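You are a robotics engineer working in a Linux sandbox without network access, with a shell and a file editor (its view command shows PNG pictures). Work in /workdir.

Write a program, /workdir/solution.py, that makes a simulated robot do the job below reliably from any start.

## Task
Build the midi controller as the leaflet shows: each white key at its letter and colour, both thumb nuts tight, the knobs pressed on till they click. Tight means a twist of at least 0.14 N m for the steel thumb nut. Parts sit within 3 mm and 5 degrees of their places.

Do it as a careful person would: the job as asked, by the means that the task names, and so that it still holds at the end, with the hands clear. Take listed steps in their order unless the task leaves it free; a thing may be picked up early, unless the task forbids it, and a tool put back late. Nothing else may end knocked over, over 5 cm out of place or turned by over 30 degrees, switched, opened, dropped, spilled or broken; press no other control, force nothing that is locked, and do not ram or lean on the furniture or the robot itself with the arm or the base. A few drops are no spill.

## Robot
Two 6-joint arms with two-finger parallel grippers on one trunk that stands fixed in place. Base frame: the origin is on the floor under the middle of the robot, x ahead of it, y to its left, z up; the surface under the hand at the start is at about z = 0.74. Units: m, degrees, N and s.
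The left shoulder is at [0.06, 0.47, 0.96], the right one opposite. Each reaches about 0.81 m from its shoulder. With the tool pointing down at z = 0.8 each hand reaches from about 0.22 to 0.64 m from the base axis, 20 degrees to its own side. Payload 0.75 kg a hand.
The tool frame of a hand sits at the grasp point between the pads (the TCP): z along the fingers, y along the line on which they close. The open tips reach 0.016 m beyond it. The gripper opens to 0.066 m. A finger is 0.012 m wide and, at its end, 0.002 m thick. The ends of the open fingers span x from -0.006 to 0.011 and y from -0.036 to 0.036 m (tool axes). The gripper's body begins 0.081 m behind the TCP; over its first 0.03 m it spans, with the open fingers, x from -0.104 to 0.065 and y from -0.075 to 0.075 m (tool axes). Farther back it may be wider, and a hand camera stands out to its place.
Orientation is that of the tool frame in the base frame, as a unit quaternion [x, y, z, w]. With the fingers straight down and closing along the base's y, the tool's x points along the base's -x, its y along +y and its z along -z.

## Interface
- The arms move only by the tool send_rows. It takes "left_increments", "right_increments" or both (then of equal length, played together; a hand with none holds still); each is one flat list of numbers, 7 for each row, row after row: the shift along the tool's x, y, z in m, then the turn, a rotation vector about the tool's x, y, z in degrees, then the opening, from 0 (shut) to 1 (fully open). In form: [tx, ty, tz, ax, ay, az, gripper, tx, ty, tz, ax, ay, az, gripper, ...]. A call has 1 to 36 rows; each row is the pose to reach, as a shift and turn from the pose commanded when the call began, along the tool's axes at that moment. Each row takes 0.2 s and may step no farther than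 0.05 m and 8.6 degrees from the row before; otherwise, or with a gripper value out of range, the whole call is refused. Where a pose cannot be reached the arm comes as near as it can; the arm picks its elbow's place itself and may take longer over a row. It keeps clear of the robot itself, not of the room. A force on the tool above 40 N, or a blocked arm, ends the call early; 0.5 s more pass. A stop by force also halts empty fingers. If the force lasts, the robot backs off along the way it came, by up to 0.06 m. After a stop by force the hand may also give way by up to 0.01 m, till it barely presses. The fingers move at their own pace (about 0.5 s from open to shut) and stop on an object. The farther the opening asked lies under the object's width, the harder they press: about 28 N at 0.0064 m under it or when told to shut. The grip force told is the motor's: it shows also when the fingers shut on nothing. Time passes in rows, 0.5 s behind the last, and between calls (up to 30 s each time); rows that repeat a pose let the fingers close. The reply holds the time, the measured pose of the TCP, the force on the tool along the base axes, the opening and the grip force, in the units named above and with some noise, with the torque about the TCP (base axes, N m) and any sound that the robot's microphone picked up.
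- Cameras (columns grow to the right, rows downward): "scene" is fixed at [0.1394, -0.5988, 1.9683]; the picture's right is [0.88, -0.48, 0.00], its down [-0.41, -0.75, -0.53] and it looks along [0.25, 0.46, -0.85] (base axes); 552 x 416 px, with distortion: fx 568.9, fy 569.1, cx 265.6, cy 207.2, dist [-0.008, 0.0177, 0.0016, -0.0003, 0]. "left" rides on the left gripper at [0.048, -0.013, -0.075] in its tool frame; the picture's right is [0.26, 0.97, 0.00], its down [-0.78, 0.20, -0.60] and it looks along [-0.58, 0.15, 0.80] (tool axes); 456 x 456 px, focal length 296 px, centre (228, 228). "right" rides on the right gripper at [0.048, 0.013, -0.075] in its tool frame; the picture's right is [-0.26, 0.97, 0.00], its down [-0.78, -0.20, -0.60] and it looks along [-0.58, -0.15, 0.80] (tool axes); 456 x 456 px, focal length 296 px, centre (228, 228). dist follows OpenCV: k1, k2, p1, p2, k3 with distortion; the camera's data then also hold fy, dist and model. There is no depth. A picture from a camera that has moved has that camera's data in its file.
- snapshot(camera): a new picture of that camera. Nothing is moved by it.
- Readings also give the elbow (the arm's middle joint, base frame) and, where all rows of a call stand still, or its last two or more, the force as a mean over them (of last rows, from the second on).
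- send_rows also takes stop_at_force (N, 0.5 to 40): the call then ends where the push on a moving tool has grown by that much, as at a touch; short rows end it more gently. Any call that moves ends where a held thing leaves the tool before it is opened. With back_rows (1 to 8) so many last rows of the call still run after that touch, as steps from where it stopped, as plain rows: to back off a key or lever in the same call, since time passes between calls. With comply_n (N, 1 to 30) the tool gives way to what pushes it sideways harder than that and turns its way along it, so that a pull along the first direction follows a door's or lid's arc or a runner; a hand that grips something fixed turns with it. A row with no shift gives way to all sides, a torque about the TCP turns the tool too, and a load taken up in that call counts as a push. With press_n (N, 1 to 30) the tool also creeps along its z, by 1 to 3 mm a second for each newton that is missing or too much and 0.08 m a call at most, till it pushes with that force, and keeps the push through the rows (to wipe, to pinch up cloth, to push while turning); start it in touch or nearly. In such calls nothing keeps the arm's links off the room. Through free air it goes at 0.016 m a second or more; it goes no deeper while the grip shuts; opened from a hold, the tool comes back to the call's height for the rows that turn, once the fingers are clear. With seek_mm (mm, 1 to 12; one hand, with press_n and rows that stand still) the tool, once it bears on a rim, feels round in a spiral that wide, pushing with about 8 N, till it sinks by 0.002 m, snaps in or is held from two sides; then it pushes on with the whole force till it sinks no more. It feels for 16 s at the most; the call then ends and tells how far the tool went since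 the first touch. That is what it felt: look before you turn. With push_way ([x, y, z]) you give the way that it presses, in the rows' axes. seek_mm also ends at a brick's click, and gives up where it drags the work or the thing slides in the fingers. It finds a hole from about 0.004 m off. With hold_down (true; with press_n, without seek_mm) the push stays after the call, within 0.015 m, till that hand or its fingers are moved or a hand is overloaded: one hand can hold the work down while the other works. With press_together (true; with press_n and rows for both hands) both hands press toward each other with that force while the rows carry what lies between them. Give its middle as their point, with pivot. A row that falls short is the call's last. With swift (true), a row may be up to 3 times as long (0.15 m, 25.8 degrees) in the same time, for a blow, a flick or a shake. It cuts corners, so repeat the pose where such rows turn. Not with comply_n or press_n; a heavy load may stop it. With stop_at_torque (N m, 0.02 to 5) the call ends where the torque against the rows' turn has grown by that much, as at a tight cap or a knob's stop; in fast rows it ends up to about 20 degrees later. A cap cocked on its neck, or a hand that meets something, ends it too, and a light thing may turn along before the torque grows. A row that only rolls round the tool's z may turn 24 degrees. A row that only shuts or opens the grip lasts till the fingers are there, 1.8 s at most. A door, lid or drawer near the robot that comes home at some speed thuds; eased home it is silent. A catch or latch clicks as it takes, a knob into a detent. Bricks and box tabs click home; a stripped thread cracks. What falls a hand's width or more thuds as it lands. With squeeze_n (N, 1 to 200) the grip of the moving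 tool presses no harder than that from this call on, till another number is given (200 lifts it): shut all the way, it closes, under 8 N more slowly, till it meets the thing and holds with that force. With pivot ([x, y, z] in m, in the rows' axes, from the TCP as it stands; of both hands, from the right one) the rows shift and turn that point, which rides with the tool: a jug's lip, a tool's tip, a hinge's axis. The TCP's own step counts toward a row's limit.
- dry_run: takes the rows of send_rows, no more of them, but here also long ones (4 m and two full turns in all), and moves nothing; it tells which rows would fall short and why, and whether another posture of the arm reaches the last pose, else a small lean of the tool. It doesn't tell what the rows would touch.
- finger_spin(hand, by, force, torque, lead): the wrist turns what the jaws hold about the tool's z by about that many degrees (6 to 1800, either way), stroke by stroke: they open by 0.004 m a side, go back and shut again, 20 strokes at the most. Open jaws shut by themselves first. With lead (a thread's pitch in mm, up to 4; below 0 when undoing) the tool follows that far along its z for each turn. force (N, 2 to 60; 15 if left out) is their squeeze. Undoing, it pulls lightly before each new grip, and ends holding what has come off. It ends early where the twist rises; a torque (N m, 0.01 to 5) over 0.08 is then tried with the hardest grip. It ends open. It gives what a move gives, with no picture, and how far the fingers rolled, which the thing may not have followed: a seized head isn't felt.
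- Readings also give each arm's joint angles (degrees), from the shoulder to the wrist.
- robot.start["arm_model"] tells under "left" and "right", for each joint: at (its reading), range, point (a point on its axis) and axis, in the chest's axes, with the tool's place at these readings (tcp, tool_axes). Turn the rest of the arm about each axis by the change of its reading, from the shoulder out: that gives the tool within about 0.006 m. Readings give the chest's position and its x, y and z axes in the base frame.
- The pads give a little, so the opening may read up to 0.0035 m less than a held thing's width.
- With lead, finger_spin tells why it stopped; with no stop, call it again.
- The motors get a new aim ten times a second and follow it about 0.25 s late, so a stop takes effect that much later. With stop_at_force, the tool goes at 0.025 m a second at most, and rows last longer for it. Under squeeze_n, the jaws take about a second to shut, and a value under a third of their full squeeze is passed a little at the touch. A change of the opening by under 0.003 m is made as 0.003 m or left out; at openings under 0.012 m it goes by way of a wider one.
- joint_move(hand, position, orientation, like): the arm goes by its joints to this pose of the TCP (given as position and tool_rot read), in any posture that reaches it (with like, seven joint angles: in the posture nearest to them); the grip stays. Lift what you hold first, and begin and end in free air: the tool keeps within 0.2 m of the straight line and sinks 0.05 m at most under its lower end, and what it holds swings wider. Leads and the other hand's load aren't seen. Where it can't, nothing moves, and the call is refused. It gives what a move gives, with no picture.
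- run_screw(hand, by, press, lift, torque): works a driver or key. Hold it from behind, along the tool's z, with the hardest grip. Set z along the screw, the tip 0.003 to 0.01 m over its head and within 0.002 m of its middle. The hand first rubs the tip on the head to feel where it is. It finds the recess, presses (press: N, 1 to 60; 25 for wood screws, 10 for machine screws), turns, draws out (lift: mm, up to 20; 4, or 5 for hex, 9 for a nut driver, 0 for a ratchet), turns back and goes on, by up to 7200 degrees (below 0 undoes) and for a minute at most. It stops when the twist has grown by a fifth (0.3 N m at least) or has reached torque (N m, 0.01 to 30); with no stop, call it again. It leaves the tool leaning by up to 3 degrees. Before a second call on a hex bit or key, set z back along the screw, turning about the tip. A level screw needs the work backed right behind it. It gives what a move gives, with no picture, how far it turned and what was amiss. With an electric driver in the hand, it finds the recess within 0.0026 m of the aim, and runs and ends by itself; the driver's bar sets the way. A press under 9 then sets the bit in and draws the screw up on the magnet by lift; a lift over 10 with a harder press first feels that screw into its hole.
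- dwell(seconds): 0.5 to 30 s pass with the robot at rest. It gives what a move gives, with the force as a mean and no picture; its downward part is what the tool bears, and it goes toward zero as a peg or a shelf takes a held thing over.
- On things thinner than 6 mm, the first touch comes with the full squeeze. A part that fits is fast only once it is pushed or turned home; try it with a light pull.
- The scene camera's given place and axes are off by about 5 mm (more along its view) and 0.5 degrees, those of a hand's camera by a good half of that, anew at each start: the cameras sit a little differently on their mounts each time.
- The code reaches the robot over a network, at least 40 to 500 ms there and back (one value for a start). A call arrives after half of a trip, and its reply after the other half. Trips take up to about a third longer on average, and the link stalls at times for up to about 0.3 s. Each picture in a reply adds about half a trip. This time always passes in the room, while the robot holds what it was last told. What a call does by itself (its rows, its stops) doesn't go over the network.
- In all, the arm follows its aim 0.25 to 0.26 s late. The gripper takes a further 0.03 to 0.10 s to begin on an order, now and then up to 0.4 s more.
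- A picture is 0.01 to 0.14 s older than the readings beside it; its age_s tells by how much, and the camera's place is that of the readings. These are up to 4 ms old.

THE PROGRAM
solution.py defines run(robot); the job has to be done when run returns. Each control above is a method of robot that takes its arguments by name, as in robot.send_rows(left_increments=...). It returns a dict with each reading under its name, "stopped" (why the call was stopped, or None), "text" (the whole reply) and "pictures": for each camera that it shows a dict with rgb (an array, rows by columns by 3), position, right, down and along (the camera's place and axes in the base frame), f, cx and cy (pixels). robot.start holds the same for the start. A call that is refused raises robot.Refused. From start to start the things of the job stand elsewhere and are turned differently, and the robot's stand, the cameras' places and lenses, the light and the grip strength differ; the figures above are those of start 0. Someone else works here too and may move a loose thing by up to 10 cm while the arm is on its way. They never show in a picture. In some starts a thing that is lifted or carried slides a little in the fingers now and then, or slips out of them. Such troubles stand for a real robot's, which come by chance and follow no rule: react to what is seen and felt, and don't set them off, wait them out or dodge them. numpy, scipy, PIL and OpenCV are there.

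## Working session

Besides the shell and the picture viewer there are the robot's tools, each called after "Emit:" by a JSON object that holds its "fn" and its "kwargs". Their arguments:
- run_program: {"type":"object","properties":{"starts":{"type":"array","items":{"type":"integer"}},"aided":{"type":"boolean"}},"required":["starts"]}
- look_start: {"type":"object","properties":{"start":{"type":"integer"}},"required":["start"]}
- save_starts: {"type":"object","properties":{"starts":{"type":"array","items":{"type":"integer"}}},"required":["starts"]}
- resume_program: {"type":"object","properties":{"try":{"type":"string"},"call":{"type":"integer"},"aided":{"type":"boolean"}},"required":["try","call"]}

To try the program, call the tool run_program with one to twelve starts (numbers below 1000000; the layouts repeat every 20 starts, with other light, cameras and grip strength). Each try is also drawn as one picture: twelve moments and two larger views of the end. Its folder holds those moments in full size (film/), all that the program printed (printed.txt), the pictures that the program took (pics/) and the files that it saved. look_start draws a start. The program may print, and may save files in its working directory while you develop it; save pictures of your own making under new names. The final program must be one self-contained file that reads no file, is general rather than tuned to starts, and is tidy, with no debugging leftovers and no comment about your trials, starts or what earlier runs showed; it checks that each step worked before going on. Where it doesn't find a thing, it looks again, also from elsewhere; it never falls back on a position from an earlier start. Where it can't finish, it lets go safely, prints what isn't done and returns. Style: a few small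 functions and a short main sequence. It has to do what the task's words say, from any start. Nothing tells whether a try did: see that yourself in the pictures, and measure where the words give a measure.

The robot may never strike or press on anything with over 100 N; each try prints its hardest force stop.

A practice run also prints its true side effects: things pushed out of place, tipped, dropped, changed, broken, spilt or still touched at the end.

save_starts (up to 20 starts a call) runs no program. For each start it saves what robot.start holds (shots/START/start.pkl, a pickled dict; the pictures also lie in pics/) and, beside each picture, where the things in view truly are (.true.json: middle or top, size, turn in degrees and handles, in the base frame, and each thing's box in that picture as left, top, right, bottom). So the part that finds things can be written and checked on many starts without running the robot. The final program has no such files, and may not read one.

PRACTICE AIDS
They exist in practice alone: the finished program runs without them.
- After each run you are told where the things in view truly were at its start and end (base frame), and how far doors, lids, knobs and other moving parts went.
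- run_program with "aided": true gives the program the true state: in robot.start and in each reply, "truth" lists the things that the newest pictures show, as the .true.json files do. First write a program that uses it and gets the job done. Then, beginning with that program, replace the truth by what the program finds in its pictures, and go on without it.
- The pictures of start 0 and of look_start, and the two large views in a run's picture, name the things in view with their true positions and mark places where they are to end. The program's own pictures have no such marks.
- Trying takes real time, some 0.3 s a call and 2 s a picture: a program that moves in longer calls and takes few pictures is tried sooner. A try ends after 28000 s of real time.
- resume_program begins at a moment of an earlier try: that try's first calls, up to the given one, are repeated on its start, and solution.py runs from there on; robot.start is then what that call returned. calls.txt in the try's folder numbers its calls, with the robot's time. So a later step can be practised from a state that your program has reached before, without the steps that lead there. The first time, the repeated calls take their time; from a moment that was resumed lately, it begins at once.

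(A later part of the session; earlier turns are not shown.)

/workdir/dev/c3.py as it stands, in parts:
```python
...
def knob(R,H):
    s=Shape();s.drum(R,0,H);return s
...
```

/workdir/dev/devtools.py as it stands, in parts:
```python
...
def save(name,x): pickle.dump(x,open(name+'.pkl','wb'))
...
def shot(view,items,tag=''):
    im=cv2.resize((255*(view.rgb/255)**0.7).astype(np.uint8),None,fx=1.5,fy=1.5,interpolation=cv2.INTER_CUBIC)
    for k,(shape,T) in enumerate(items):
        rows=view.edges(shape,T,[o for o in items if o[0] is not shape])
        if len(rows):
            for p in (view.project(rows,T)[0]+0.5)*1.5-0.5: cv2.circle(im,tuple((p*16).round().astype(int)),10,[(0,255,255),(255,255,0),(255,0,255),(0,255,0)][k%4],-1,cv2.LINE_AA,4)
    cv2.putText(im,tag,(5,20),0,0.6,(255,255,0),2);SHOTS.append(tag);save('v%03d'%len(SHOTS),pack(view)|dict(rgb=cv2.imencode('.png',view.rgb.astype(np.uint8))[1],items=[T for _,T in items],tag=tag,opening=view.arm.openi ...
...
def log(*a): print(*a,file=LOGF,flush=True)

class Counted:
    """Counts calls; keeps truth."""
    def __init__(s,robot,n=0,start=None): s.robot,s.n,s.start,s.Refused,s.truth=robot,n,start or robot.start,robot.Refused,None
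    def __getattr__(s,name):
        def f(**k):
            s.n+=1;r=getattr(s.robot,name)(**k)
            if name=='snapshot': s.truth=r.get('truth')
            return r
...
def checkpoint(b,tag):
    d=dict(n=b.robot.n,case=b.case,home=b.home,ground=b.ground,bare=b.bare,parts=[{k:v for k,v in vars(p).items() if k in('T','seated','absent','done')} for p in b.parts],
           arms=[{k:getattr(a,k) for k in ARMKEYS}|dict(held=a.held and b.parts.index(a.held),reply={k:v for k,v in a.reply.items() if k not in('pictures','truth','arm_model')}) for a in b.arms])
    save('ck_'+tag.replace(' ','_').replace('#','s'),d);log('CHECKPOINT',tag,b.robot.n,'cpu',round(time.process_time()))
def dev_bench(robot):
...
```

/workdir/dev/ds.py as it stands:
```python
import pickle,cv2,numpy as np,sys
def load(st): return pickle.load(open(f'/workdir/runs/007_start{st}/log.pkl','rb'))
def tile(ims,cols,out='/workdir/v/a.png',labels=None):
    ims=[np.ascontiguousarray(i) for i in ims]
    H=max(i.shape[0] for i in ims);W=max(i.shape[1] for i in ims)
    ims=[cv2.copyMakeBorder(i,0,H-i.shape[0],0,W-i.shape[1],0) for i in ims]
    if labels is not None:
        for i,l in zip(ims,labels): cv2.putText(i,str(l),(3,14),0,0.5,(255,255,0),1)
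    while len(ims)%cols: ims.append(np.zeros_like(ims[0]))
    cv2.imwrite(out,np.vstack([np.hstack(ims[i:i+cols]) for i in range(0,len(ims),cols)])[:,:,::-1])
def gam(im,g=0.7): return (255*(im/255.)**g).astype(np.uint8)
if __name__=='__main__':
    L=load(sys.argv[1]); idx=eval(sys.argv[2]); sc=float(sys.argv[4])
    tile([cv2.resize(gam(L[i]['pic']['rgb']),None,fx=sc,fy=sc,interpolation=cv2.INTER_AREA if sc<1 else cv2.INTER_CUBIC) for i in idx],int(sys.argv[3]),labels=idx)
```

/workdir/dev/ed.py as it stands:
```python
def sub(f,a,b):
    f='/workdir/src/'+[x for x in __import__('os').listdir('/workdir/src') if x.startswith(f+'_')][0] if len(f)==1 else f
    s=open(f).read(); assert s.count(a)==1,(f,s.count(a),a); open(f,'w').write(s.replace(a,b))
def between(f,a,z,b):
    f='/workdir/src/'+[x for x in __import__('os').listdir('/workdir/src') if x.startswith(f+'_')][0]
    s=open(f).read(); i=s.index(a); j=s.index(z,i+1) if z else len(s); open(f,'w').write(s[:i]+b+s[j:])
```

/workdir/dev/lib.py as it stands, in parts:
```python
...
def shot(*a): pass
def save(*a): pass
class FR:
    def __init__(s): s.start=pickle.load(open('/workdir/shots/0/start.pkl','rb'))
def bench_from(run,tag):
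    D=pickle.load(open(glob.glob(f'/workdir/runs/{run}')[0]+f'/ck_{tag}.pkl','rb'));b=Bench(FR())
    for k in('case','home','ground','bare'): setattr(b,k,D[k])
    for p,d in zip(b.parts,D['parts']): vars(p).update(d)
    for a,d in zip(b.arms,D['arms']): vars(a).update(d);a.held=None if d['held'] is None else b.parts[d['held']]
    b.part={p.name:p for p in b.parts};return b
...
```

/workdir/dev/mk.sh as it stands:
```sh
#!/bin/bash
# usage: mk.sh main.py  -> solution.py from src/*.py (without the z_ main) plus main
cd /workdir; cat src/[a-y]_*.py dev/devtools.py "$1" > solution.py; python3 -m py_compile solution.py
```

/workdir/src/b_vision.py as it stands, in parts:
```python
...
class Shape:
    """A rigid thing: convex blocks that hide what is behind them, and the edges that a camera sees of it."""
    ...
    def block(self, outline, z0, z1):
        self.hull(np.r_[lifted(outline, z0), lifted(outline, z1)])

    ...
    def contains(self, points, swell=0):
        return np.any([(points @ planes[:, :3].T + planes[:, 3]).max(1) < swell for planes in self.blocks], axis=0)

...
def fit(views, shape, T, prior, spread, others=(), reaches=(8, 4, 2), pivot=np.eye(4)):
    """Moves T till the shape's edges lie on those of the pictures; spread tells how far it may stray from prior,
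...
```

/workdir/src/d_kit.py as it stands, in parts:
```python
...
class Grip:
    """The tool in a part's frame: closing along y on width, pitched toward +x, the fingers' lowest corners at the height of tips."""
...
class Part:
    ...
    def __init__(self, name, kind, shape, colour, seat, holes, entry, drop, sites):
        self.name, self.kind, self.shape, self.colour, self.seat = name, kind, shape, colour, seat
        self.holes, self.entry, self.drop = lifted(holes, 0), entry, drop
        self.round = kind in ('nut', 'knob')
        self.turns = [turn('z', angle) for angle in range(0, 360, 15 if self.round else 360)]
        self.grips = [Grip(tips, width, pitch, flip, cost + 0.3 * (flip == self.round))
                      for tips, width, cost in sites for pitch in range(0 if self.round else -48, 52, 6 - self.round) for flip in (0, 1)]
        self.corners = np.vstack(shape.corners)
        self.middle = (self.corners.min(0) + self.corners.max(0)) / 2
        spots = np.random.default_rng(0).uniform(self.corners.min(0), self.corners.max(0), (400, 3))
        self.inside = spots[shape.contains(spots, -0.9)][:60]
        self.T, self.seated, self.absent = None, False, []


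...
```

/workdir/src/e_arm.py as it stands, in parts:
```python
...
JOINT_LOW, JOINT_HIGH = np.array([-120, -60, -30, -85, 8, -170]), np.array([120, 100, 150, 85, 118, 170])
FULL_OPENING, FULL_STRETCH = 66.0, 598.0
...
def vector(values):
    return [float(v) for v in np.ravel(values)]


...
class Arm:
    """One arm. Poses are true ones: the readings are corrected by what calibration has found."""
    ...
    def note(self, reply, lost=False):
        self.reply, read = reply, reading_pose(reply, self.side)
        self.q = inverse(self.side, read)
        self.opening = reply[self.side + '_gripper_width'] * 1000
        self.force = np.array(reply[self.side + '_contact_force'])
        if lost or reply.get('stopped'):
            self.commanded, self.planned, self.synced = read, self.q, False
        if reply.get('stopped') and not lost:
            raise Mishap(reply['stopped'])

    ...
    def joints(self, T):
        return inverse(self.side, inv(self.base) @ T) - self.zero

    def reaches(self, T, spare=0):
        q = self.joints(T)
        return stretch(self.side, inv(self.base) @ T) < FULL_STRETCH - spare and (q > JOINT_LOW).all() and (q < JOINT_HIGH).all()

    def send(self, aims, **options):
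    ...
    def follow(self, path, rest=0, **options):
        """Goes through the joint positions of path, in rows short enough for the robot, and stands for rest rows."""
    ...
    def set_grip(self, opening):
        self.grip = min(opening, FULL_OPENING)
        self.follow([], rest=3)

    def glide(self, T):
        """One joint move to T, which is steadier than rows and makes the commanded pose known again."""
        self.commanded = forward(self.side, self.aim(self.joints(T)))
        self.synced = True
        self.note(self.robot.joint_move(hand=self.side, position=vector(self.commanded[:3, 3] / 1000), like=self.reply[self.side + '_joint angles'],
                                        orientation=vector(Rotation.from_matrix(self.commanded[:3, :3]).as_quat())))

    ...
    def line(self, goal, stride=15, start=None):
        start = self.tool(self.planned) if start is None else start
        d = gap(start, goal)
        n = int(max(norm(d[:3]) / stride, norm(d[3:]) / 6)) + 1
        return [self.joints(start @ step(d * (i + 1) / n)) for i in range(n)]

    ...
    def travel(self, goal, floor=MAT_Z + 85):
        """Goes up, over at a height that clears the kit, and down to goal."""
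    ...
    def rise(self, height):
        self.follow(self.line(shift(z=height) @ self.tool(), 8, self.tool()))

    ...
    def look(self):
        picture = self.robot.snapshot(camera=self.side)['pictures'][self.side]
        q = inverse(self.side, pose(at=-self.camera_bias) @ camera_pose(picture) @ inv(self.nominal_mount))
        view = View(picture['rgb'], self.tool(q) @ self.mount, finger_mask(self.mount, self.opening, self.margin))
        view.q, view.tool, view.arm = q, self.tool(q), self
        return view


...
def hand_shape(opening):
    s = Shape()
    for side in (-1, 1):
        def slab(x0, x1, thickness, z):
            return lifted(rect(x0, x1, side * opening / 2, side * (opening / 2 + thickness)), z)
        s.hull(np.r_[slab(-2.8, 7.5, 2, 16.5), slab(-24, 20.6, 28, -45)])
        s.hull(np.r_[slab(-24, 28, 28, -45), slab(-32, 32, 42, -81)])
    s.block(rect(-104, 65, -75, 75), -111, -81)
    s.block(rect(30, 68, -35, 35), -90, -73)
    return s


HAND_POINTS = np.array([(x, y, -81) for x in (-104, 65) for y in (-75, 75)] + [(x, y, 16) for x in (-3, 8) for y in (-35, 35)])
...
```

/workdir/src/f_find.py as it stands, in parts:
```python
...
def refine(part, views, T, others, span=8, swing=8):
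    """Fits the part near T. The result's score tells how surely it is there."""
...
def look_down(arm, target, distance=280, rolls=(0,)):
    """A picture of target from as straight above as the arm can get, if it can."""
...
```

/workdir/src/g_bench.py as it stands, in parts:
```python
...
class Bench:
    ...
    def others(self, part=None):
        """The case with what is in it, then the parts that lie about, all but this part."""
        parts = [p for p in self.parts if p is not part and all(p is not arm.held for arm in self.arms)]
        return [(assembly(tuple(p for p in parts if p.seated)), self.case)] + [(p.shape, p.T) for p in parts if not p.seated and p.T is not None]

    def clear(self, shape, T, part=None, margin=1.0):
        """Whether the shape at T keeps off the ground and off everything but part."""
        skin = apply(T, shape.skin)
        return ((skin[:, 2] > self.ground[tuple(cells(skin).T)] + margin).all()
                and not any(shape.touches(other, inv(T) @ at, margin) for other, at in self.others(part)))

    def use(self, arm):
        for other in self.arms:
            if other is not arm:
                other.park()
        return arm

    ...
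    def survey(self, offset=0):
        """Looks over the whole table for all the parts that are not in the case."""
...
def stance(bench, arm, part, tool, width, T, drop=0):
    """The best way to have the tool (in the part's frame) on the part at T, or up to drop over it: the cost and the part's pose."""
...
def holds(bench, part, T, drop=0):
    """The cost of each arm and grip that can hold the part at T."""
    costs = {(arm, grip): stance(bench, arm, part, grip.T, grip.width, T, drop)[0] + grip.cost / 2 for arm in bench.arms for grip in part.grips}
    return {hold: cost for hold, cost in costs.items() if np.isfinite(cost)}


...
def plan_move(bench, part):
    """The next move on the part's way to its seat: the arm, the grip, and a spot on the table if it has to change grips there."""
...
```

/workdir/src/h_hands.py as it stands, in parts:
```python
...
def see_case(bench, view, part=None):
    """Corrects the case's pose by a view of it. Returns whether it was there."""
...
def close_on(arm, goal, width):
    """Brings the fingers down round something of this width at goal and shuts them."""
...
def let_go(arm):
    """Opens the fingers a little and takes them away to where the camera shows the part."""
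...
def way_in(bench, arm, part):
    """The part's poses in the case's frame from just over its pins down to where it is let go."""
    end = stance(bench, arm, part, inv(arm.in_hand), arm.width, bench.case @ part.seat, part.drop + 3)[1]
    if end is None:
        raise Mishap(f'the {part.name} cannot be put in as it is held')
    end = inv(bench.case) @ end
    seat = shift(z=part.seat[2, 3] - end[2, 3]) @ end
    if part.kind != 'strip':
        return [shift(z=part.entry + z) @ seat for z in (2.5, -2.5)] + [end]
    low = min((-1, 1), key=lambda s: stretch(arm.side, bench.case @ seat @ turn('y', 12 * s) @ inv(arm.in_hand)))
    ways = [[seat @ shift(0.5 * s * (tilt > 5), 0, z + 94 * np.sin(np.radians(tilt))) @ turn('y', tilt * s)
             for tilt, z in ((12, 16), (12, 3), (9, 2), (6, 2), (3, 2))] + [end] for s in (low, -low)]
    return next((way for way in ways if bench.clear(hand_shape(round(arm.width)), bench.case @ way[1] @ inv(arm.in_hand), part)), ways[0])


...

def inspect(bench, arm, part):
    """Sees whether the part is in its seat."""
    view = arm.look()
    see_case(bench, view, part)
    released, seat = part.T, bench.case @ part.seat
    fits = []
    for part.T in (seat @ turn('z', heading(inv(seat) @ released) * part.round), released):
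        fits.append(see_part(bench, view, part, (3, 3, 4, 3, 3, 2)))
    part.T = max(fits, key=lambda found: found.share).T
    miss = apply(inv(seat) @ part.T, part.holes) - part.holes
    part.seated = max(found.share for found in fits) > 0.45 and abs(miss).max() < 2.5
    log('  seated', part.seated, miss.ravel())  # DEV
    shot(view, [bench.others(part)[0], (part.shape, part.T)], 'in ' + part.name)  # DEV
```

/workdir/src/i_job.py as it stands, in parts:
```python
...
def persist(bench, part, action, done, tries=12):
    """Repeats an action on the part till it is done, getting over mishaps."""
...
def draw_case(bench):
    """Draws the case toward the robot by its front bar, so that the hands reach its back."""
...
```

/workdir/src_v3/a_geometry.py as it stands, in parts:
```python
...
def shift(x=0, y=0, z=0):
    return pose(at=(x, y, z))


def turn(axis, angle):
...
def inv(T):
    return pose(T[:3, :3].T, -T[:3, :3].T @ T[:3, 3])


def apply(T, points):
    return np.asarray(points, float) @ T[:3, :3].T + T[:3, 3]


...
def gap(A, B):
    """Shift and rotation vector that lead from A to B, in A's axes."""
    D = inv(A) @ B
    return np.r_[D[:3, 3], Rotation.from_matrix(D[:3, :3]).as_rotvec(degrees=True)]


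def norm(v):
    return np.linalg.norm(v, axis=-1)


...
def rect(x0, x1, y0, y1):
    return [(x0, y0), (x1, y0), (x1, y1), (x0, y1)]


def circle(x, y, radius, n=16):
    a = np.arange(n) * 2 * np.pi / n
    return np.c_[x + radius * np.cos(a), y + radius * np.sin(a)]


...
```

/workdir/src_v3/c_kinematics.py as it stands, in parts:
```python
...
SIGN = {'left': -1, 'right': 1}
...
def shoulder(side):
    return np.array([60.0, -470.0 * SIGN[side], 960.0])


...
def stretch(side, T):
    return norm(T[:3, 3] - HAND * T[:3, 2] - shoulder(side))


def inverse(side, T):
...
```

View /workdir/v/a.png

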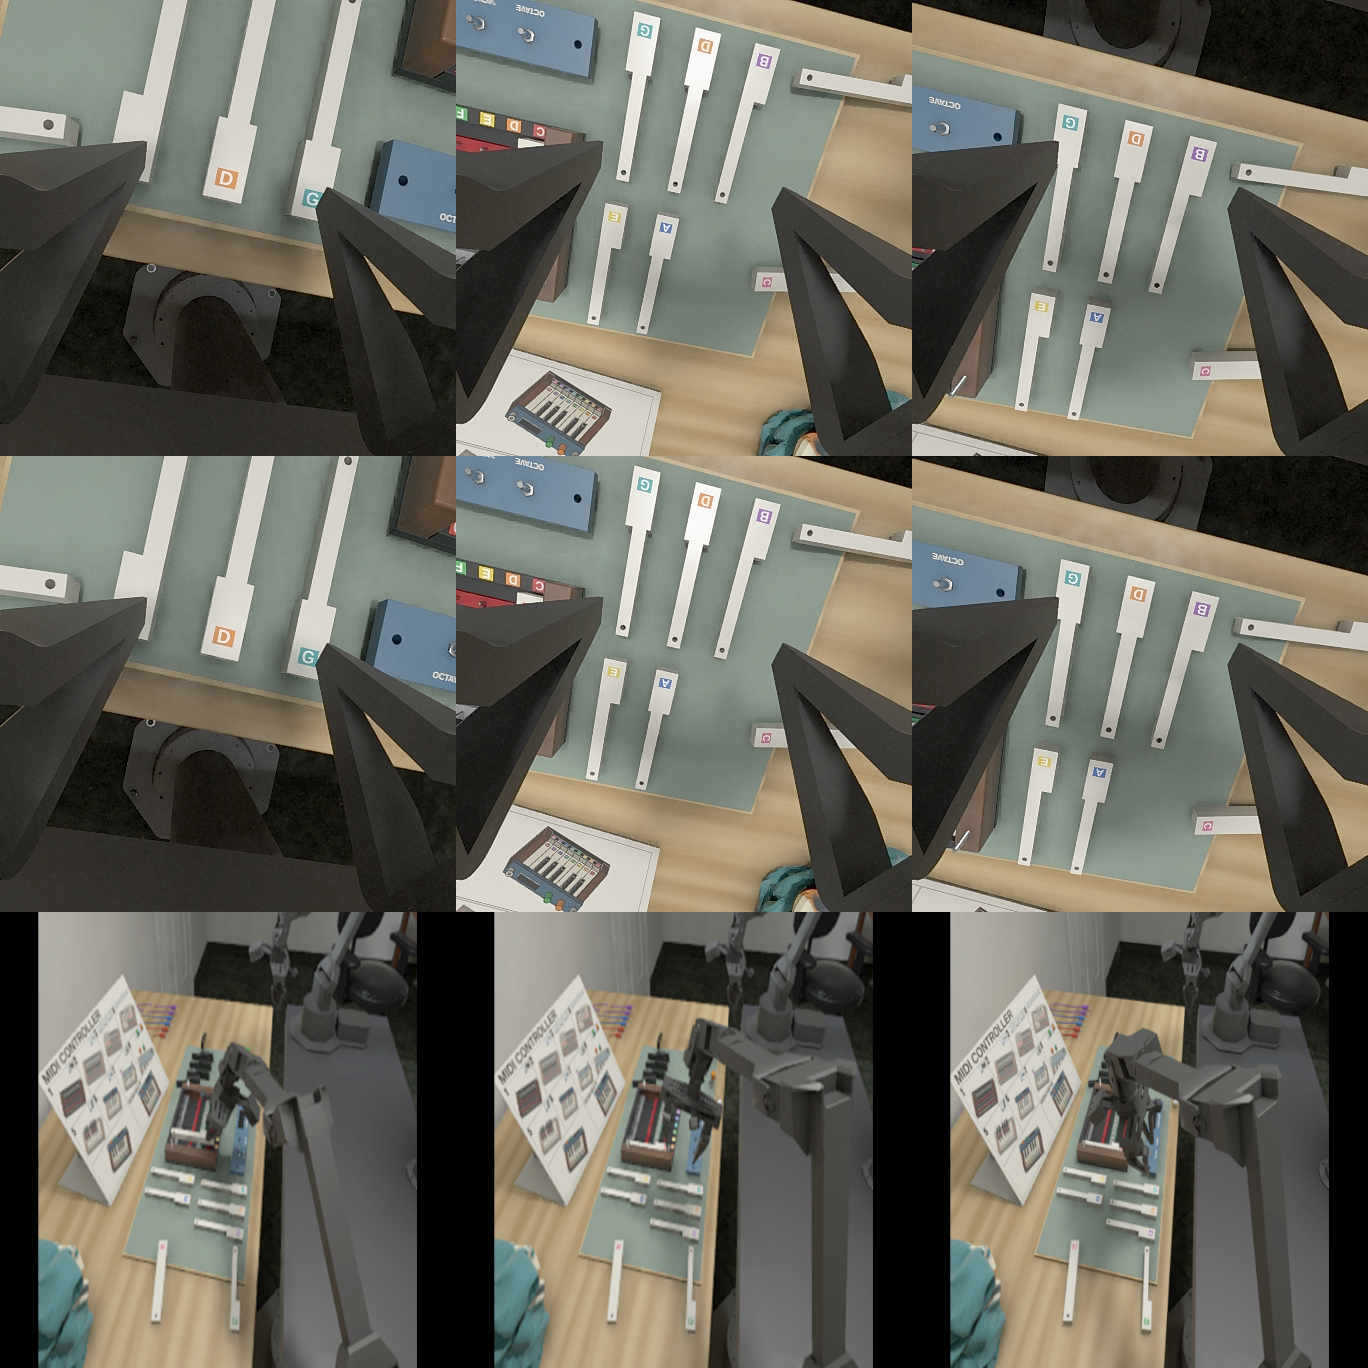

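Emit:
{"fn": "run_program", "kwargs": {"starts": [2]}}

```text
start 2: the program ran to its end; ended at 1 s after 6 calls; force stops 0; side effects: none; picture: runs/022_start2/film.png
truly, at the start (base frame, m): contact strip middle [0.4, -0.35, 0.762], turned -90.0 degrees; low c key middle [0.517, 0.153, 0.756], turned -90.0 degrees; black key middle [0.546, -0.271, 0.761], turned -75.0 degrees; d key middle [0.352, 0.101, 0.756], turned -90.0 degrees; black key middle [0.515, -0.311, 0.761], turned -90.0 degrees; e key middle [0.517, 0.049, 0.756], turned -90.0 degrees; f key middle [0.288, 0.254, 0.755], turned -175.0 degrees; black key middle [0.515, -0.352, 0.761], turned -90.0 degrees; g key middle [0.352, 0.049, 0.756], turned -90.0 degrees; black key middle [0.515, -0.393, 0.761], turned -90.0 degrees; a key middle [0.517, 0.101, 0.756], turned -90.0 degrees; black key middle [0.529, -0.484, 0.758], turned -177.0 degrees; b key middle [0.352, 0.153, 0.756], turned -90.0 degrees; high c key middle [0.484, 0.274, 0.754], turned 9.0 degrees; control rail middle [0.317, -0.11, 0.768], turned -90.0 degrees; steel thumb nut middle [0.25, -0.251, 0.75], turned -94.0 degrees
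truly, at the end (base frame, m): contact strip middle [0.4, -0.35, 0.762], turned -90.0 degrees; low c key middle [0.517, 0.153, 0.756], turned -90.0 degrees; black key middle [0.546, -0.271, 0.761], turned -75.0 degrees; d key middle [0.352, 0.101, 0.756], turned -90.0 degrees; black key middle [0.515, -0.311, 0.761], turned -90.0 degrees; e key middle [0.517, 0.049, 0.756], turned -90.0 degrees; f key middle [0.288, 0.254, 0.755], turned -175.0 degrees; black key middle [0.515, -0.352, 0.761], turned -90.0 degrees; g key middle [0.352, 0.049, 0.756], turned -90.0 degrees; black key middle [0.515, -0.393, 0.761], turned -90.0 degrees; a key middle [0.517, 0.101, 0.756], turned -90.0 degrees; black key middle [0.529, -0.484, 0.758], turned -177.0 degrees; b key middle [0.352, 0.153, 0.756], turned -90.0 degrees; high c key middle [0.484, 0.274, 0.754], turned 9.0 degrees; control rail middle [0.317, -0.11, 0.768], turned -90.0 degrees; steel thumb nut middle [0.25, -0.251, 0.75], turned -94.0 degrees
293 88 36 1 {'stopped': None, 'text': "left hand would fall short: row 1 (row 1: the arm would meet the robot's body; short by 0.037 m and 23.0 degrees; no clear posture reaches the last pose from here; it does with the tool turned by [0.0, 30.0, -1.0] degrees about the base axes)", 'left hand would fall short': "row 1 (row 1: the arm would meet the robot's body; short by 0.037 m and 23.0 degrees; no clear posture reaches the last pose from here; it does with the tool turned by [0.0, 30.0, -1.0] degrees about the base axes)"}
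293 88 36 0 every row is in reach
250 88 36 0 left hand would fall short: row 1 (row 1: the arm would meet the robot's body; short by 0.025 m and 3.0 degrees; no clear posture reaches the last pose from here; it does with the tool turned by [0.0, 30.0, -1.0] degrees about the base axes)
293 88 20 1 every row is in reach
200 88 0 1 left hand would fall short: row 1 (row 1: the arm would meet the robot's body; short by 0.033 m and 20.0 degrees; no clear posture reaches the last pose from here; it does with the tool turned by [-11.0, 11.0, 0.0] degrees about the base axes)
150 88 0 0 left hand would fall short: row 1 (row 1: the arm would meet the robot's body; short by 0.074 m and 0.0 degrees; no clear posture reaches the last pose from here)
```

```bash
cd /workdir; cat > dev/m4.py <<'E'
def run(robot):
    a=Arm(robot,'left');out=[]
    def hit(T):
        rows=np.r_[gap(a.commanded,T)/(1000,1000,1000,1,1,1),0.5]
        try: t=robot.dry_run(left_increments=vector(rows))['text']
        except robot.Refused as e: return None
        return 'body' in t and 'no clear posture' in t
    cases=[(100,z,yaw,p,f) for z in(749,) for yaw,ps in((0,(0,24,48)),(-45,(0,24,48)),(-90,(0,36))) for p in ps for f in(0,1)]
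    cases+=[(100,z,0,p,f) for z in(790,830,880) for p in(0,36) for f in(0,1)]+[(y,749,0,12,f) for y in(-50,250,470,600) for f in(0,1)]
    for y,z,yaw,p,f in cases:
        lo,hi=100,420;U=lambda x:shift(x,y,z)@turn('z',yaw)@Grip((0,0,9.5),22,p,f).T
        for k in range(7):
            m=(lo+hi)/2
            if hit(U(m)): lo=m
            else: hi=m
        out.append((y,z,yaw,p,f,hi,U(hi)))
    save('body',out);print([(o[:5],o[5]) for o in out])
E
dev/mk.sh dev/m4.py
```

```text
(no output)
```

Emit:
{"fn": "run_program", "kwargs": {"starts": [2]}}

```text
start 2: the program ran to its end; ended at 37 s after 252 calls; force stops 0; side effects: none; picture: runs/023_start2/film.png
truly, at the start (base frame, m): contact strip middle [0.4, -0.35, 0.762], turned -90.0 degrees; low c key middle [0.517, 0.153, 0.756], turned -90.0 degrees; black key middle [0.546, -0.271, 0.761], turned -75.0 degrees; d key middle [0.352, 0.101, 0.756], turned -90.0 degrees; black key middle [0.515, -0.311, 0.761], turned -90.0 degrees; e key middle [0.517, 0.049, 0.756], turned -90.0 degrees; f key middle [0.288, 0.254, 0.755], turned -175.0 degrees; black key middle [0.515, -0.352, 0.761], turned -90.0 degrees; g key middle [0.352, 0.049, 0.756], turned -90.0 degrees; black key middle [0.515, -0.393, 0.761], turned -90.0 degrees; a key middle [0.517, 0.101, 0.756], turned -90.0 degrees; black key middle [0.529, -0.484, 0.758], turned -177.0 degrees; b key middle [0.352, 0.153, 0.756], turned -90.0 degrees; high c key middle [0.484, 0.274, 0.754], turned 9.0 degrees; control rail middle [0.317, -0.11, 0.768], turned -90.0 degrees; steel thumb nut middle [0.25, -0.251, 0.75], turned -94.0 degrees
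truly, at the end (base frame, m): contact strip middle [0.4, -0.35, 0.762], turned -90.0 degrees; low c key middle [0.517, 0.153, 0.756], turned -90.0 degrees; black key middle [0.546, -0.271, 0.761], turned -75.0 degrees; d key middle [0.352, 0.101, 0.756], turned -90.0 degrees; black key middle [0.515, -0.311, 0.761], turned -90.0 degrees; e key middle [0.517, 0.049, 0.756], turned -90.0 degrees; f key middle [0.288, 0.254, 0.755], turned -175.0 degrees; black key middle [0.515, -0.352, 0.761], turned -90.0 degrees; g key middle [0.352, 0.049, 0.756], turned -90.0 degrees; black key middle [0.515, -0.393, 0.761], turned -90.0 degrees; a key middle [0.517, 0.101, 0.756], turned -90.0 degrees; black key middle [0.529, -0.484, 0.758], turned -177.0 degrees; b key middle [0.352, 0.153, 0.756], turned -90.0 degrees; high c key middle [0.484, 0.274, 0.754], turned 9.0 degrees; control rail middle [0.317, -0.11, 0.768], turned -90.0 degrees; steel thumb nut middle [0.25, -0.251, 0.75], turned -94.0 degrees
[((100, 749, 0, 0, 0), 200.0), ((100, 749, 0, 0, 1), 205.0), ((100, 749, 0, 24, 0), 270.0), ((100, 749, 0, 24, 1), 322.5), ((100, 749, 0, 48, 0), 290.0), ((100, 749, 0, 48, 1), 352.5), ((100, 749, -45, 0, 0), 235.0), ((100, 749, -45, 0, 1), 197.5), ((100, 749, -45, 24, 0), 252.5), ((100, 749, -45, 24, 1), 187.5), ((100, 749, -45, 48, 0), 290.0), ((100, 749, -45, 48, 1), 102.5), ((100, 749, -90, 0, 0), 235.0), ((100, 749, -90, 0, 1), 235.0), ((100, 749, -90, 36, 0), 247.5), ((100, 749, -90, 36, 1), 250.0), ((100, 790, 0, 0, 0), 185.0), ((100, 790, 0, 0, 1), 190.0), ((100, 790, 0, 36, 0), 210.0), ((100, 790, 0, 36, 1), 217.5), ((100, 830, 0, 0, 0), 102.5), ((100, 830, 0, 0, 1), 102.5), ((100, 830, 0, 36, 0), 102.5), ((100, 830, 0, 36, 1), 102.5), ((100, 880, 0, 0, 0), 102.5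), ((100, 880, 0, 0, 1), 102.5), ((100, 880, 0, 36, 0), 102.5), ((100, 880, 0, 36, 1), 102.5), ((-50, 749, 0, 12, 0), 212.5), ((-50, 749, 0, 12, 1), 220.0), ((250, 749, 0, 12, 0), 215.0), ((250, 749, 0, 12, 1), 220.0), ((470, 749, 0, 12, 0), 250.0), ((470, 749, 0, 12, 1), 310.0), ((600, 749, 0, 12, 0), 250.0), ((600, 749, 0, 12, 1), 220.0)]
```

```bash
cd /workdir/dev; python3 - <<'E'
from ed import *
sub('e','''        q = self.joints(T)
        return stretch(self.side, inv(self.base) @ T) < FULL_STRETCH - spare and (q > JOINT_LOW).all() and (q < JOINT_HIGH).all()
''','''        q, T = self.joints(T), inv(self.base) @ T
        return (stretch(self.side, T) < FULL_STRETCH - spare and (q > JOINT_LOW).all() and (q < JOINT_HIGH).all()
                and (T[0, 3] > 400 or not TRUNK.contains(apply(T, hand_shape(30).skin), 8).any()))
''')
sub('e','''    s.block(rect(-104, 65, -75, 75), -111, -81)
    s.block(rect(30, 68, -35, 35), -90, -73)
    return s

''','''    s.block(rect(-104, 65, -75, 75), -130, -81)
    s.block(rect(30, 68, -35, 35), -90, -73)
    return s


def trunk_shape():
    s = Shape()
    s.block(rect(0, 172, -700, 700), 700, 832)
    for side in SIGN:
        s.block(circle(*shoulder(side)[:2], 112, 8), 830, 870)
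    return s


TRUNK = trunk_shape()''')
sub('e',"        self.force = np.array(reply[self.side + '_contact_force'])\n","        self.force = np.array(reply[self.side + '_contact_force'])\n        trace(self, 'reply', self.q)  # DEV\n")
sub('e',"        view.q, view.tool, view.arm = q, self.tool(q), self\n","        view.q, view.tool, view.arm = q, self.tool(q), self\n        trace(self, 'look', q)  # DEV\n")
between('h','def inspect(',None,'''def inspect(bench, arm, part):
    """Sees whether the part is in its seat, and else where it is."""
    views = [arm.look()]
    for again in (False, True):
        if again:
            views += look_down(arm, apply(part.T, part.middle), 190)
        see_case(bench, views[-1], part)
        seat = bench.case @ part.seat
        start = seat @ shift(z=part.proud)
        play = 1.5 if part.kind == 'strip' else 0.7
        found = fit(views[-1:], part.shape, start, start, (0.7, play, 5, 1.5, 0.5 if part.round else 3, 0.5), bench.others(part), (8, 5, 3, 2))
        miss = apply(inv(seat) @ found.T, part.holes) - part.holes
        part.seated = found.share > 0.5 and found.count > 12 and abs(miss[:, :2]).max() < 2.2 and miss[:, 2].max() < 2.5 + part.proud
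        log('  seated', part.seated, round(found.share, 2), int(found.count), miss.ravel())  # DEV
        shot(views[-1], [bench.others(part)[0], (part.shape, found.T)], 'in ' + part.name)  # DEV
        if part.seated:
            part.T = found.T
            return
    fits = [refine(part, views, T, bench.others(part)) for T in (part.T, found.T)]
    part.T = max(fits, key=lambda found: found.score).T
    log('  lies', [round(found.score, 2) for found in fits], gap(seat, part.T))  # DEV
''')
sub('h',"    end = inv(bench.case) @ end\n    seat = shift(z=part.seat[2, 3] - end[2, 3]) @ end\n","    end = inv(bench.case) @ end\n    seat = shift(z=part.seat[2, 3] - end[2, 3]) @ end\n    end = shift(z=max(end[2, 3] - seat[2, 3], part.proud - 1)) @ seat\n")
sub('h',"        return [shift(z=part.entry + z) @ seat for z in (2.5, -2.5)] + [end]","        return [shift(z=part.entry + z) @ seat for z in (2.5, -2.5)] + [end]")
sub('d',"        self.round = kind in ('nut', 'knob')\n","        self.round, self.proud = kind in ('nut', 'knob'), {'nut': 3.8, 'knob': 4.0}.get(kind, 0)\n")
sub('d',"self.T, self.seated, self.absent = None, False, []","self.T, self.seated, self.done, self.absent = None, False, False, []")
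E
cat >> devtools.py <<'E'
TRACE=[]
def trace(a,kind,q):
    r=a.reply;s=a.side
    TRACE.append(dict(kind=kind,side=s,n=getattr(a.robot,'n',0),call=getattr(a.robot,'last',None),t=getattr(a.robot,'clock',0),q=q,aim=inverse(s,a.commanded) if hasattr(a,'commanded') else q,planned=getattr(a,'planned',q),F=a.force,M=r[s+'_moment'],w=a.opening,g=r[s+'_gripper_force']))
def said(a): return [l for l in a.reply['text'].split('\n') if not l.startswith(('left_','right_','clock','chest'))]
E
python3 - <<'E'
from ed import *
sub('/workdir/dev/devtools.py',"s.n+=1;r=getattr(s.robot,name)(**k)\n","s.n+=1;r=getattr(s.robot,name)(**k);s.last=name;s.clock=r.get('clock')\n            extra=[l for l in r['text'].split('\\n') if not l.startswith(('left_','right_','clock','chest')) and name!='snapshot']\n            if extra: log('  SAID',s.n,extra)\n")
sub('/workdir/dev/devtools.py',"s.robot,s.n,s.start,s.Refused,s.truth=robot,n,start or robot.start,robot.Refused,None","s.robot,s.n,s.start,s.Refused,s.truth,s.last,s.clock=robot,n,start or robot.start,robot.Refused,None,None,0")
sub('/workdir/dev/devtools.py',"log('CHECKPOINT'","save('trace',TRACE);log('CHECKPOINT'")
sub('/workdir/dev/lib.py',"def save(*a): pass","def save(*a): pass\ndef trace(*a): pass")
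E
cat > ../src/h_hands2.py <<'E'


# ---------------------------------------------------------------- nuts and knobs


def best_stroke(bench, nut):
    """The arm and the longest run of tool poses, in the nut's seat, that turn it clockwise."""
    seat, runs = bench.case @ nut.seat, []
    for arm, pitch, flip in itertools.product(bench.arms, range(0, 46, 5), (0, 1)):
        grip = Grip((0, 0, 7), 20, pitch, flip).T @ shift(2.4 * (pitch == 0))
        run = []
        for yaw in range(360, -360, -10):
            tool = turn('z', yaw) @ grip
            q = arm.joints(seat @ tool)
            fine = arm.reaches(seat @ tool, 8) and abs(q[3]) < 60 and q[4] > 20 and abs(q[5]) < 160 and bench.clear(hand_shape(28), seat @ tool, nut)
            run = (run if run and abs(q[5] - arm.joints(seat @ run[-1])[5]) < 90 else []) + [tool] if fine else []
            runs.append((min(len(run), 19) - pitch / 10, arm, run[-19:]))
    return max(runs, key=lambda run: run[0])[1:]


def tighten(bench, nut):
    arm, stroke = best_stroke(bench, nut)
    log('STROKE', arm.side, len(stroke), stroke[0][:3, 2], arm.joints(bench.case @ nut.seat @ stroke[0]), arm.joints(bench.case @ nut.seat @ stroke[-1]))  # DEV
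    arm.grip = 40
    bench.use(arm).travel(shift(z=40) @ bench.case @ nut.seat @ stroke[0])
    see_case(bench, arm.look(), nut)
    arm.grip = 28
    arm.follow(arm.line(bench.case @ nut.seat @ stroke[0], 8))
    for k in range(40):
        seat = bench.case @ nut.seat
        arm.glide(seat @ stroke[0])
        centre = apply(inv(stroke[0]), (0, 0, 10))
        log('  at', apply(inv(seat) @ arm.tool(), centre))
        arm.set_grip(0)
        ms = []
        for j in range(1, len(stroke), 3):
            arm.follow([arm.joints(seat @ tool) for tool in stroke[j:j + 3]])
            M = np.array(arm.reply[arm.side + '_moment'])
            ms.append((round(M[2], 2), round((arm.q - inverse(arm.side, arm.commanded))[5], 2)))
            if abs(ms[-1][1]) > 2.5:
                break
        log('  stroke', k, round(arm.opening, 1), np.array(ms).T.tolist(), apply(inv(seat) @ arm.tool(), centre), arm.force)
        arm.set_grip(28)
        arm.follow([arm.joints(seat @ tool) for tool in stroke[j::-1]])
        if k % 2 == 1 or abs(ms[-1][1]) > 2.5:
            view = arm.look()
            see_case(bench, view, nut)
            start = bench.case @ nut.seat @ shift(z=2)
            found = fit([view], nut.shape, start, start, (0.5, 0.5, 5, 0.5, 0.5, 0.1), bench.others(nut), (8, 5, 3, 2))
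            log('  nut', round(found.share, 2), gap(bench.case @ nut.seat, found.T)[:3])
            nut.T = found.T
            shot(view, [bench.others(nut)[0], (nut.shape, found.T)], 'turn %d' % k)  # DEV
        if abs(ms[-1][1]) > 2.5 or k * len(stroke) > 230:
            break
    arm.rise(40)
    nut.done = True


def press(bench, knob):
    seat = bench.case @ knob.seat @ shift(z=4)
    options = holds(bench, knob, seat)
    arm, grip = min(options, key=options.get)
    goal = stance(bench, arm, knob, grip.T, 18, seat)[1] @ grip.T
    arm.grip = 40
    bench.use(arm).travel(shift(z=40) @ goal)
    close_on(arm, goal, 18)
    centre = apply(inv(goal), seat[:3, 3])
    for force in (4, 8, 14, 20, 26):
        arm.follow([], rest=10, press_n=force, push_way=vector(-arm.commanded[2, :3]))
        log('  press', force, apply(inv(bench.case @ knob.seat) @ arm.tool(), centre), arm.force)
        arm.note(arm.reply, lost=True)
        if 'click' in arm.reply['text']:
            break
    arm.glide(arm.tool())
    arm.held, arm.width, arm.in_hand = knob, 18, inv(arm.tool()) @ seat
    let_go(arm)
    knob.proud = 0
    inspect(bench, arm, knob)
    knob.done = True
E
python3 - <<'E'
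import pickle
S={tuple(pickle.load(open(f'/workdir/shots/{k}/start.pkl','rb'))['left_position']):k for k in range(20)}
open('/workdir/dev/devtools.py','a').write('SIG=%r\ndef which(robot): return SIG[min(SIG,key=lambda s:norm(np.array(s)-robot.start["left_position"]))]\n'%S)
E
cat > m3.py <<'E'
def run(robot):
    b=dev_bench(robot);st=which(robot);log('start',st)
    parts=b.parts[14:] if st in(0,3,4,11) else b.parts[:14]
    try:
        if b.home is None:
            b.survey();checkpoint(b,'survey')
            draw_case(b);checkpoint(b,'drawn')
        for p in parts:
            try:
                if not p.seated:
                    persist(b,p,advance,lambda:p.seated,6);checkpoint(b,p.name)
                if p.round and not p.done:
                    persist(b,p,tighten if p.kind=='nut' else press,lambda:p.done,3);checkpoint(b,p.name+' done')
            except Stuck as e:
                print('STUCK',e);log('STUCK',e);checkpoint(b,'stuck '+p.name)
                if any(a.held for a in b.arms) or p.kind=='rail': break
            if b.robot.n>560: break
    except Exception as e:
        import traceback;print(traceback.format_exc()[-700:])
    print([p.name[:2] for p in b.parts if p.seated],b.robot.n);checkpoint(b,'end')
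E
cd ..; dev/mk.sh dev/m3.py; cd dev; python3 - <<'E'
from lib import *
b=bench_from('021_start1','drawn')
for p in b.parts[:15]: p.seated=True
for p in b.parts[15:17]:
    t=time.time();arm,s=best_stroke(b,p);print(time.time()-t,arm.side,len(s),s[0][:3,2],arm.joints(b.case@p.seat@s[0]),arm.joints(b.case@p.seat@s[-1]))
b=bench_from('020_start2','C_key');m=plan_move(b,b.parts[2]);print(m[0].side,m[1].tips,m[1].pitch,m[1].flip,m[2])
E
```

```text
1.8031446933746338 left 19 [-0. -0. -1.] [ 34.1   53.67  49.57  -1.13  74.72 155.46] [ 34.1   53.67  49.57  -1.13  74.72 -24.54]
0.7640252113342285 right 12 [-0.57  0.   -0.82] [ 31.57  59.2   45.7   31.2   62.41 -73.3 ] [ 51.3   62.25  39.79 -38.74  67.55  80.  ]
left (-48, 0, 9.5) 30 0 None
```

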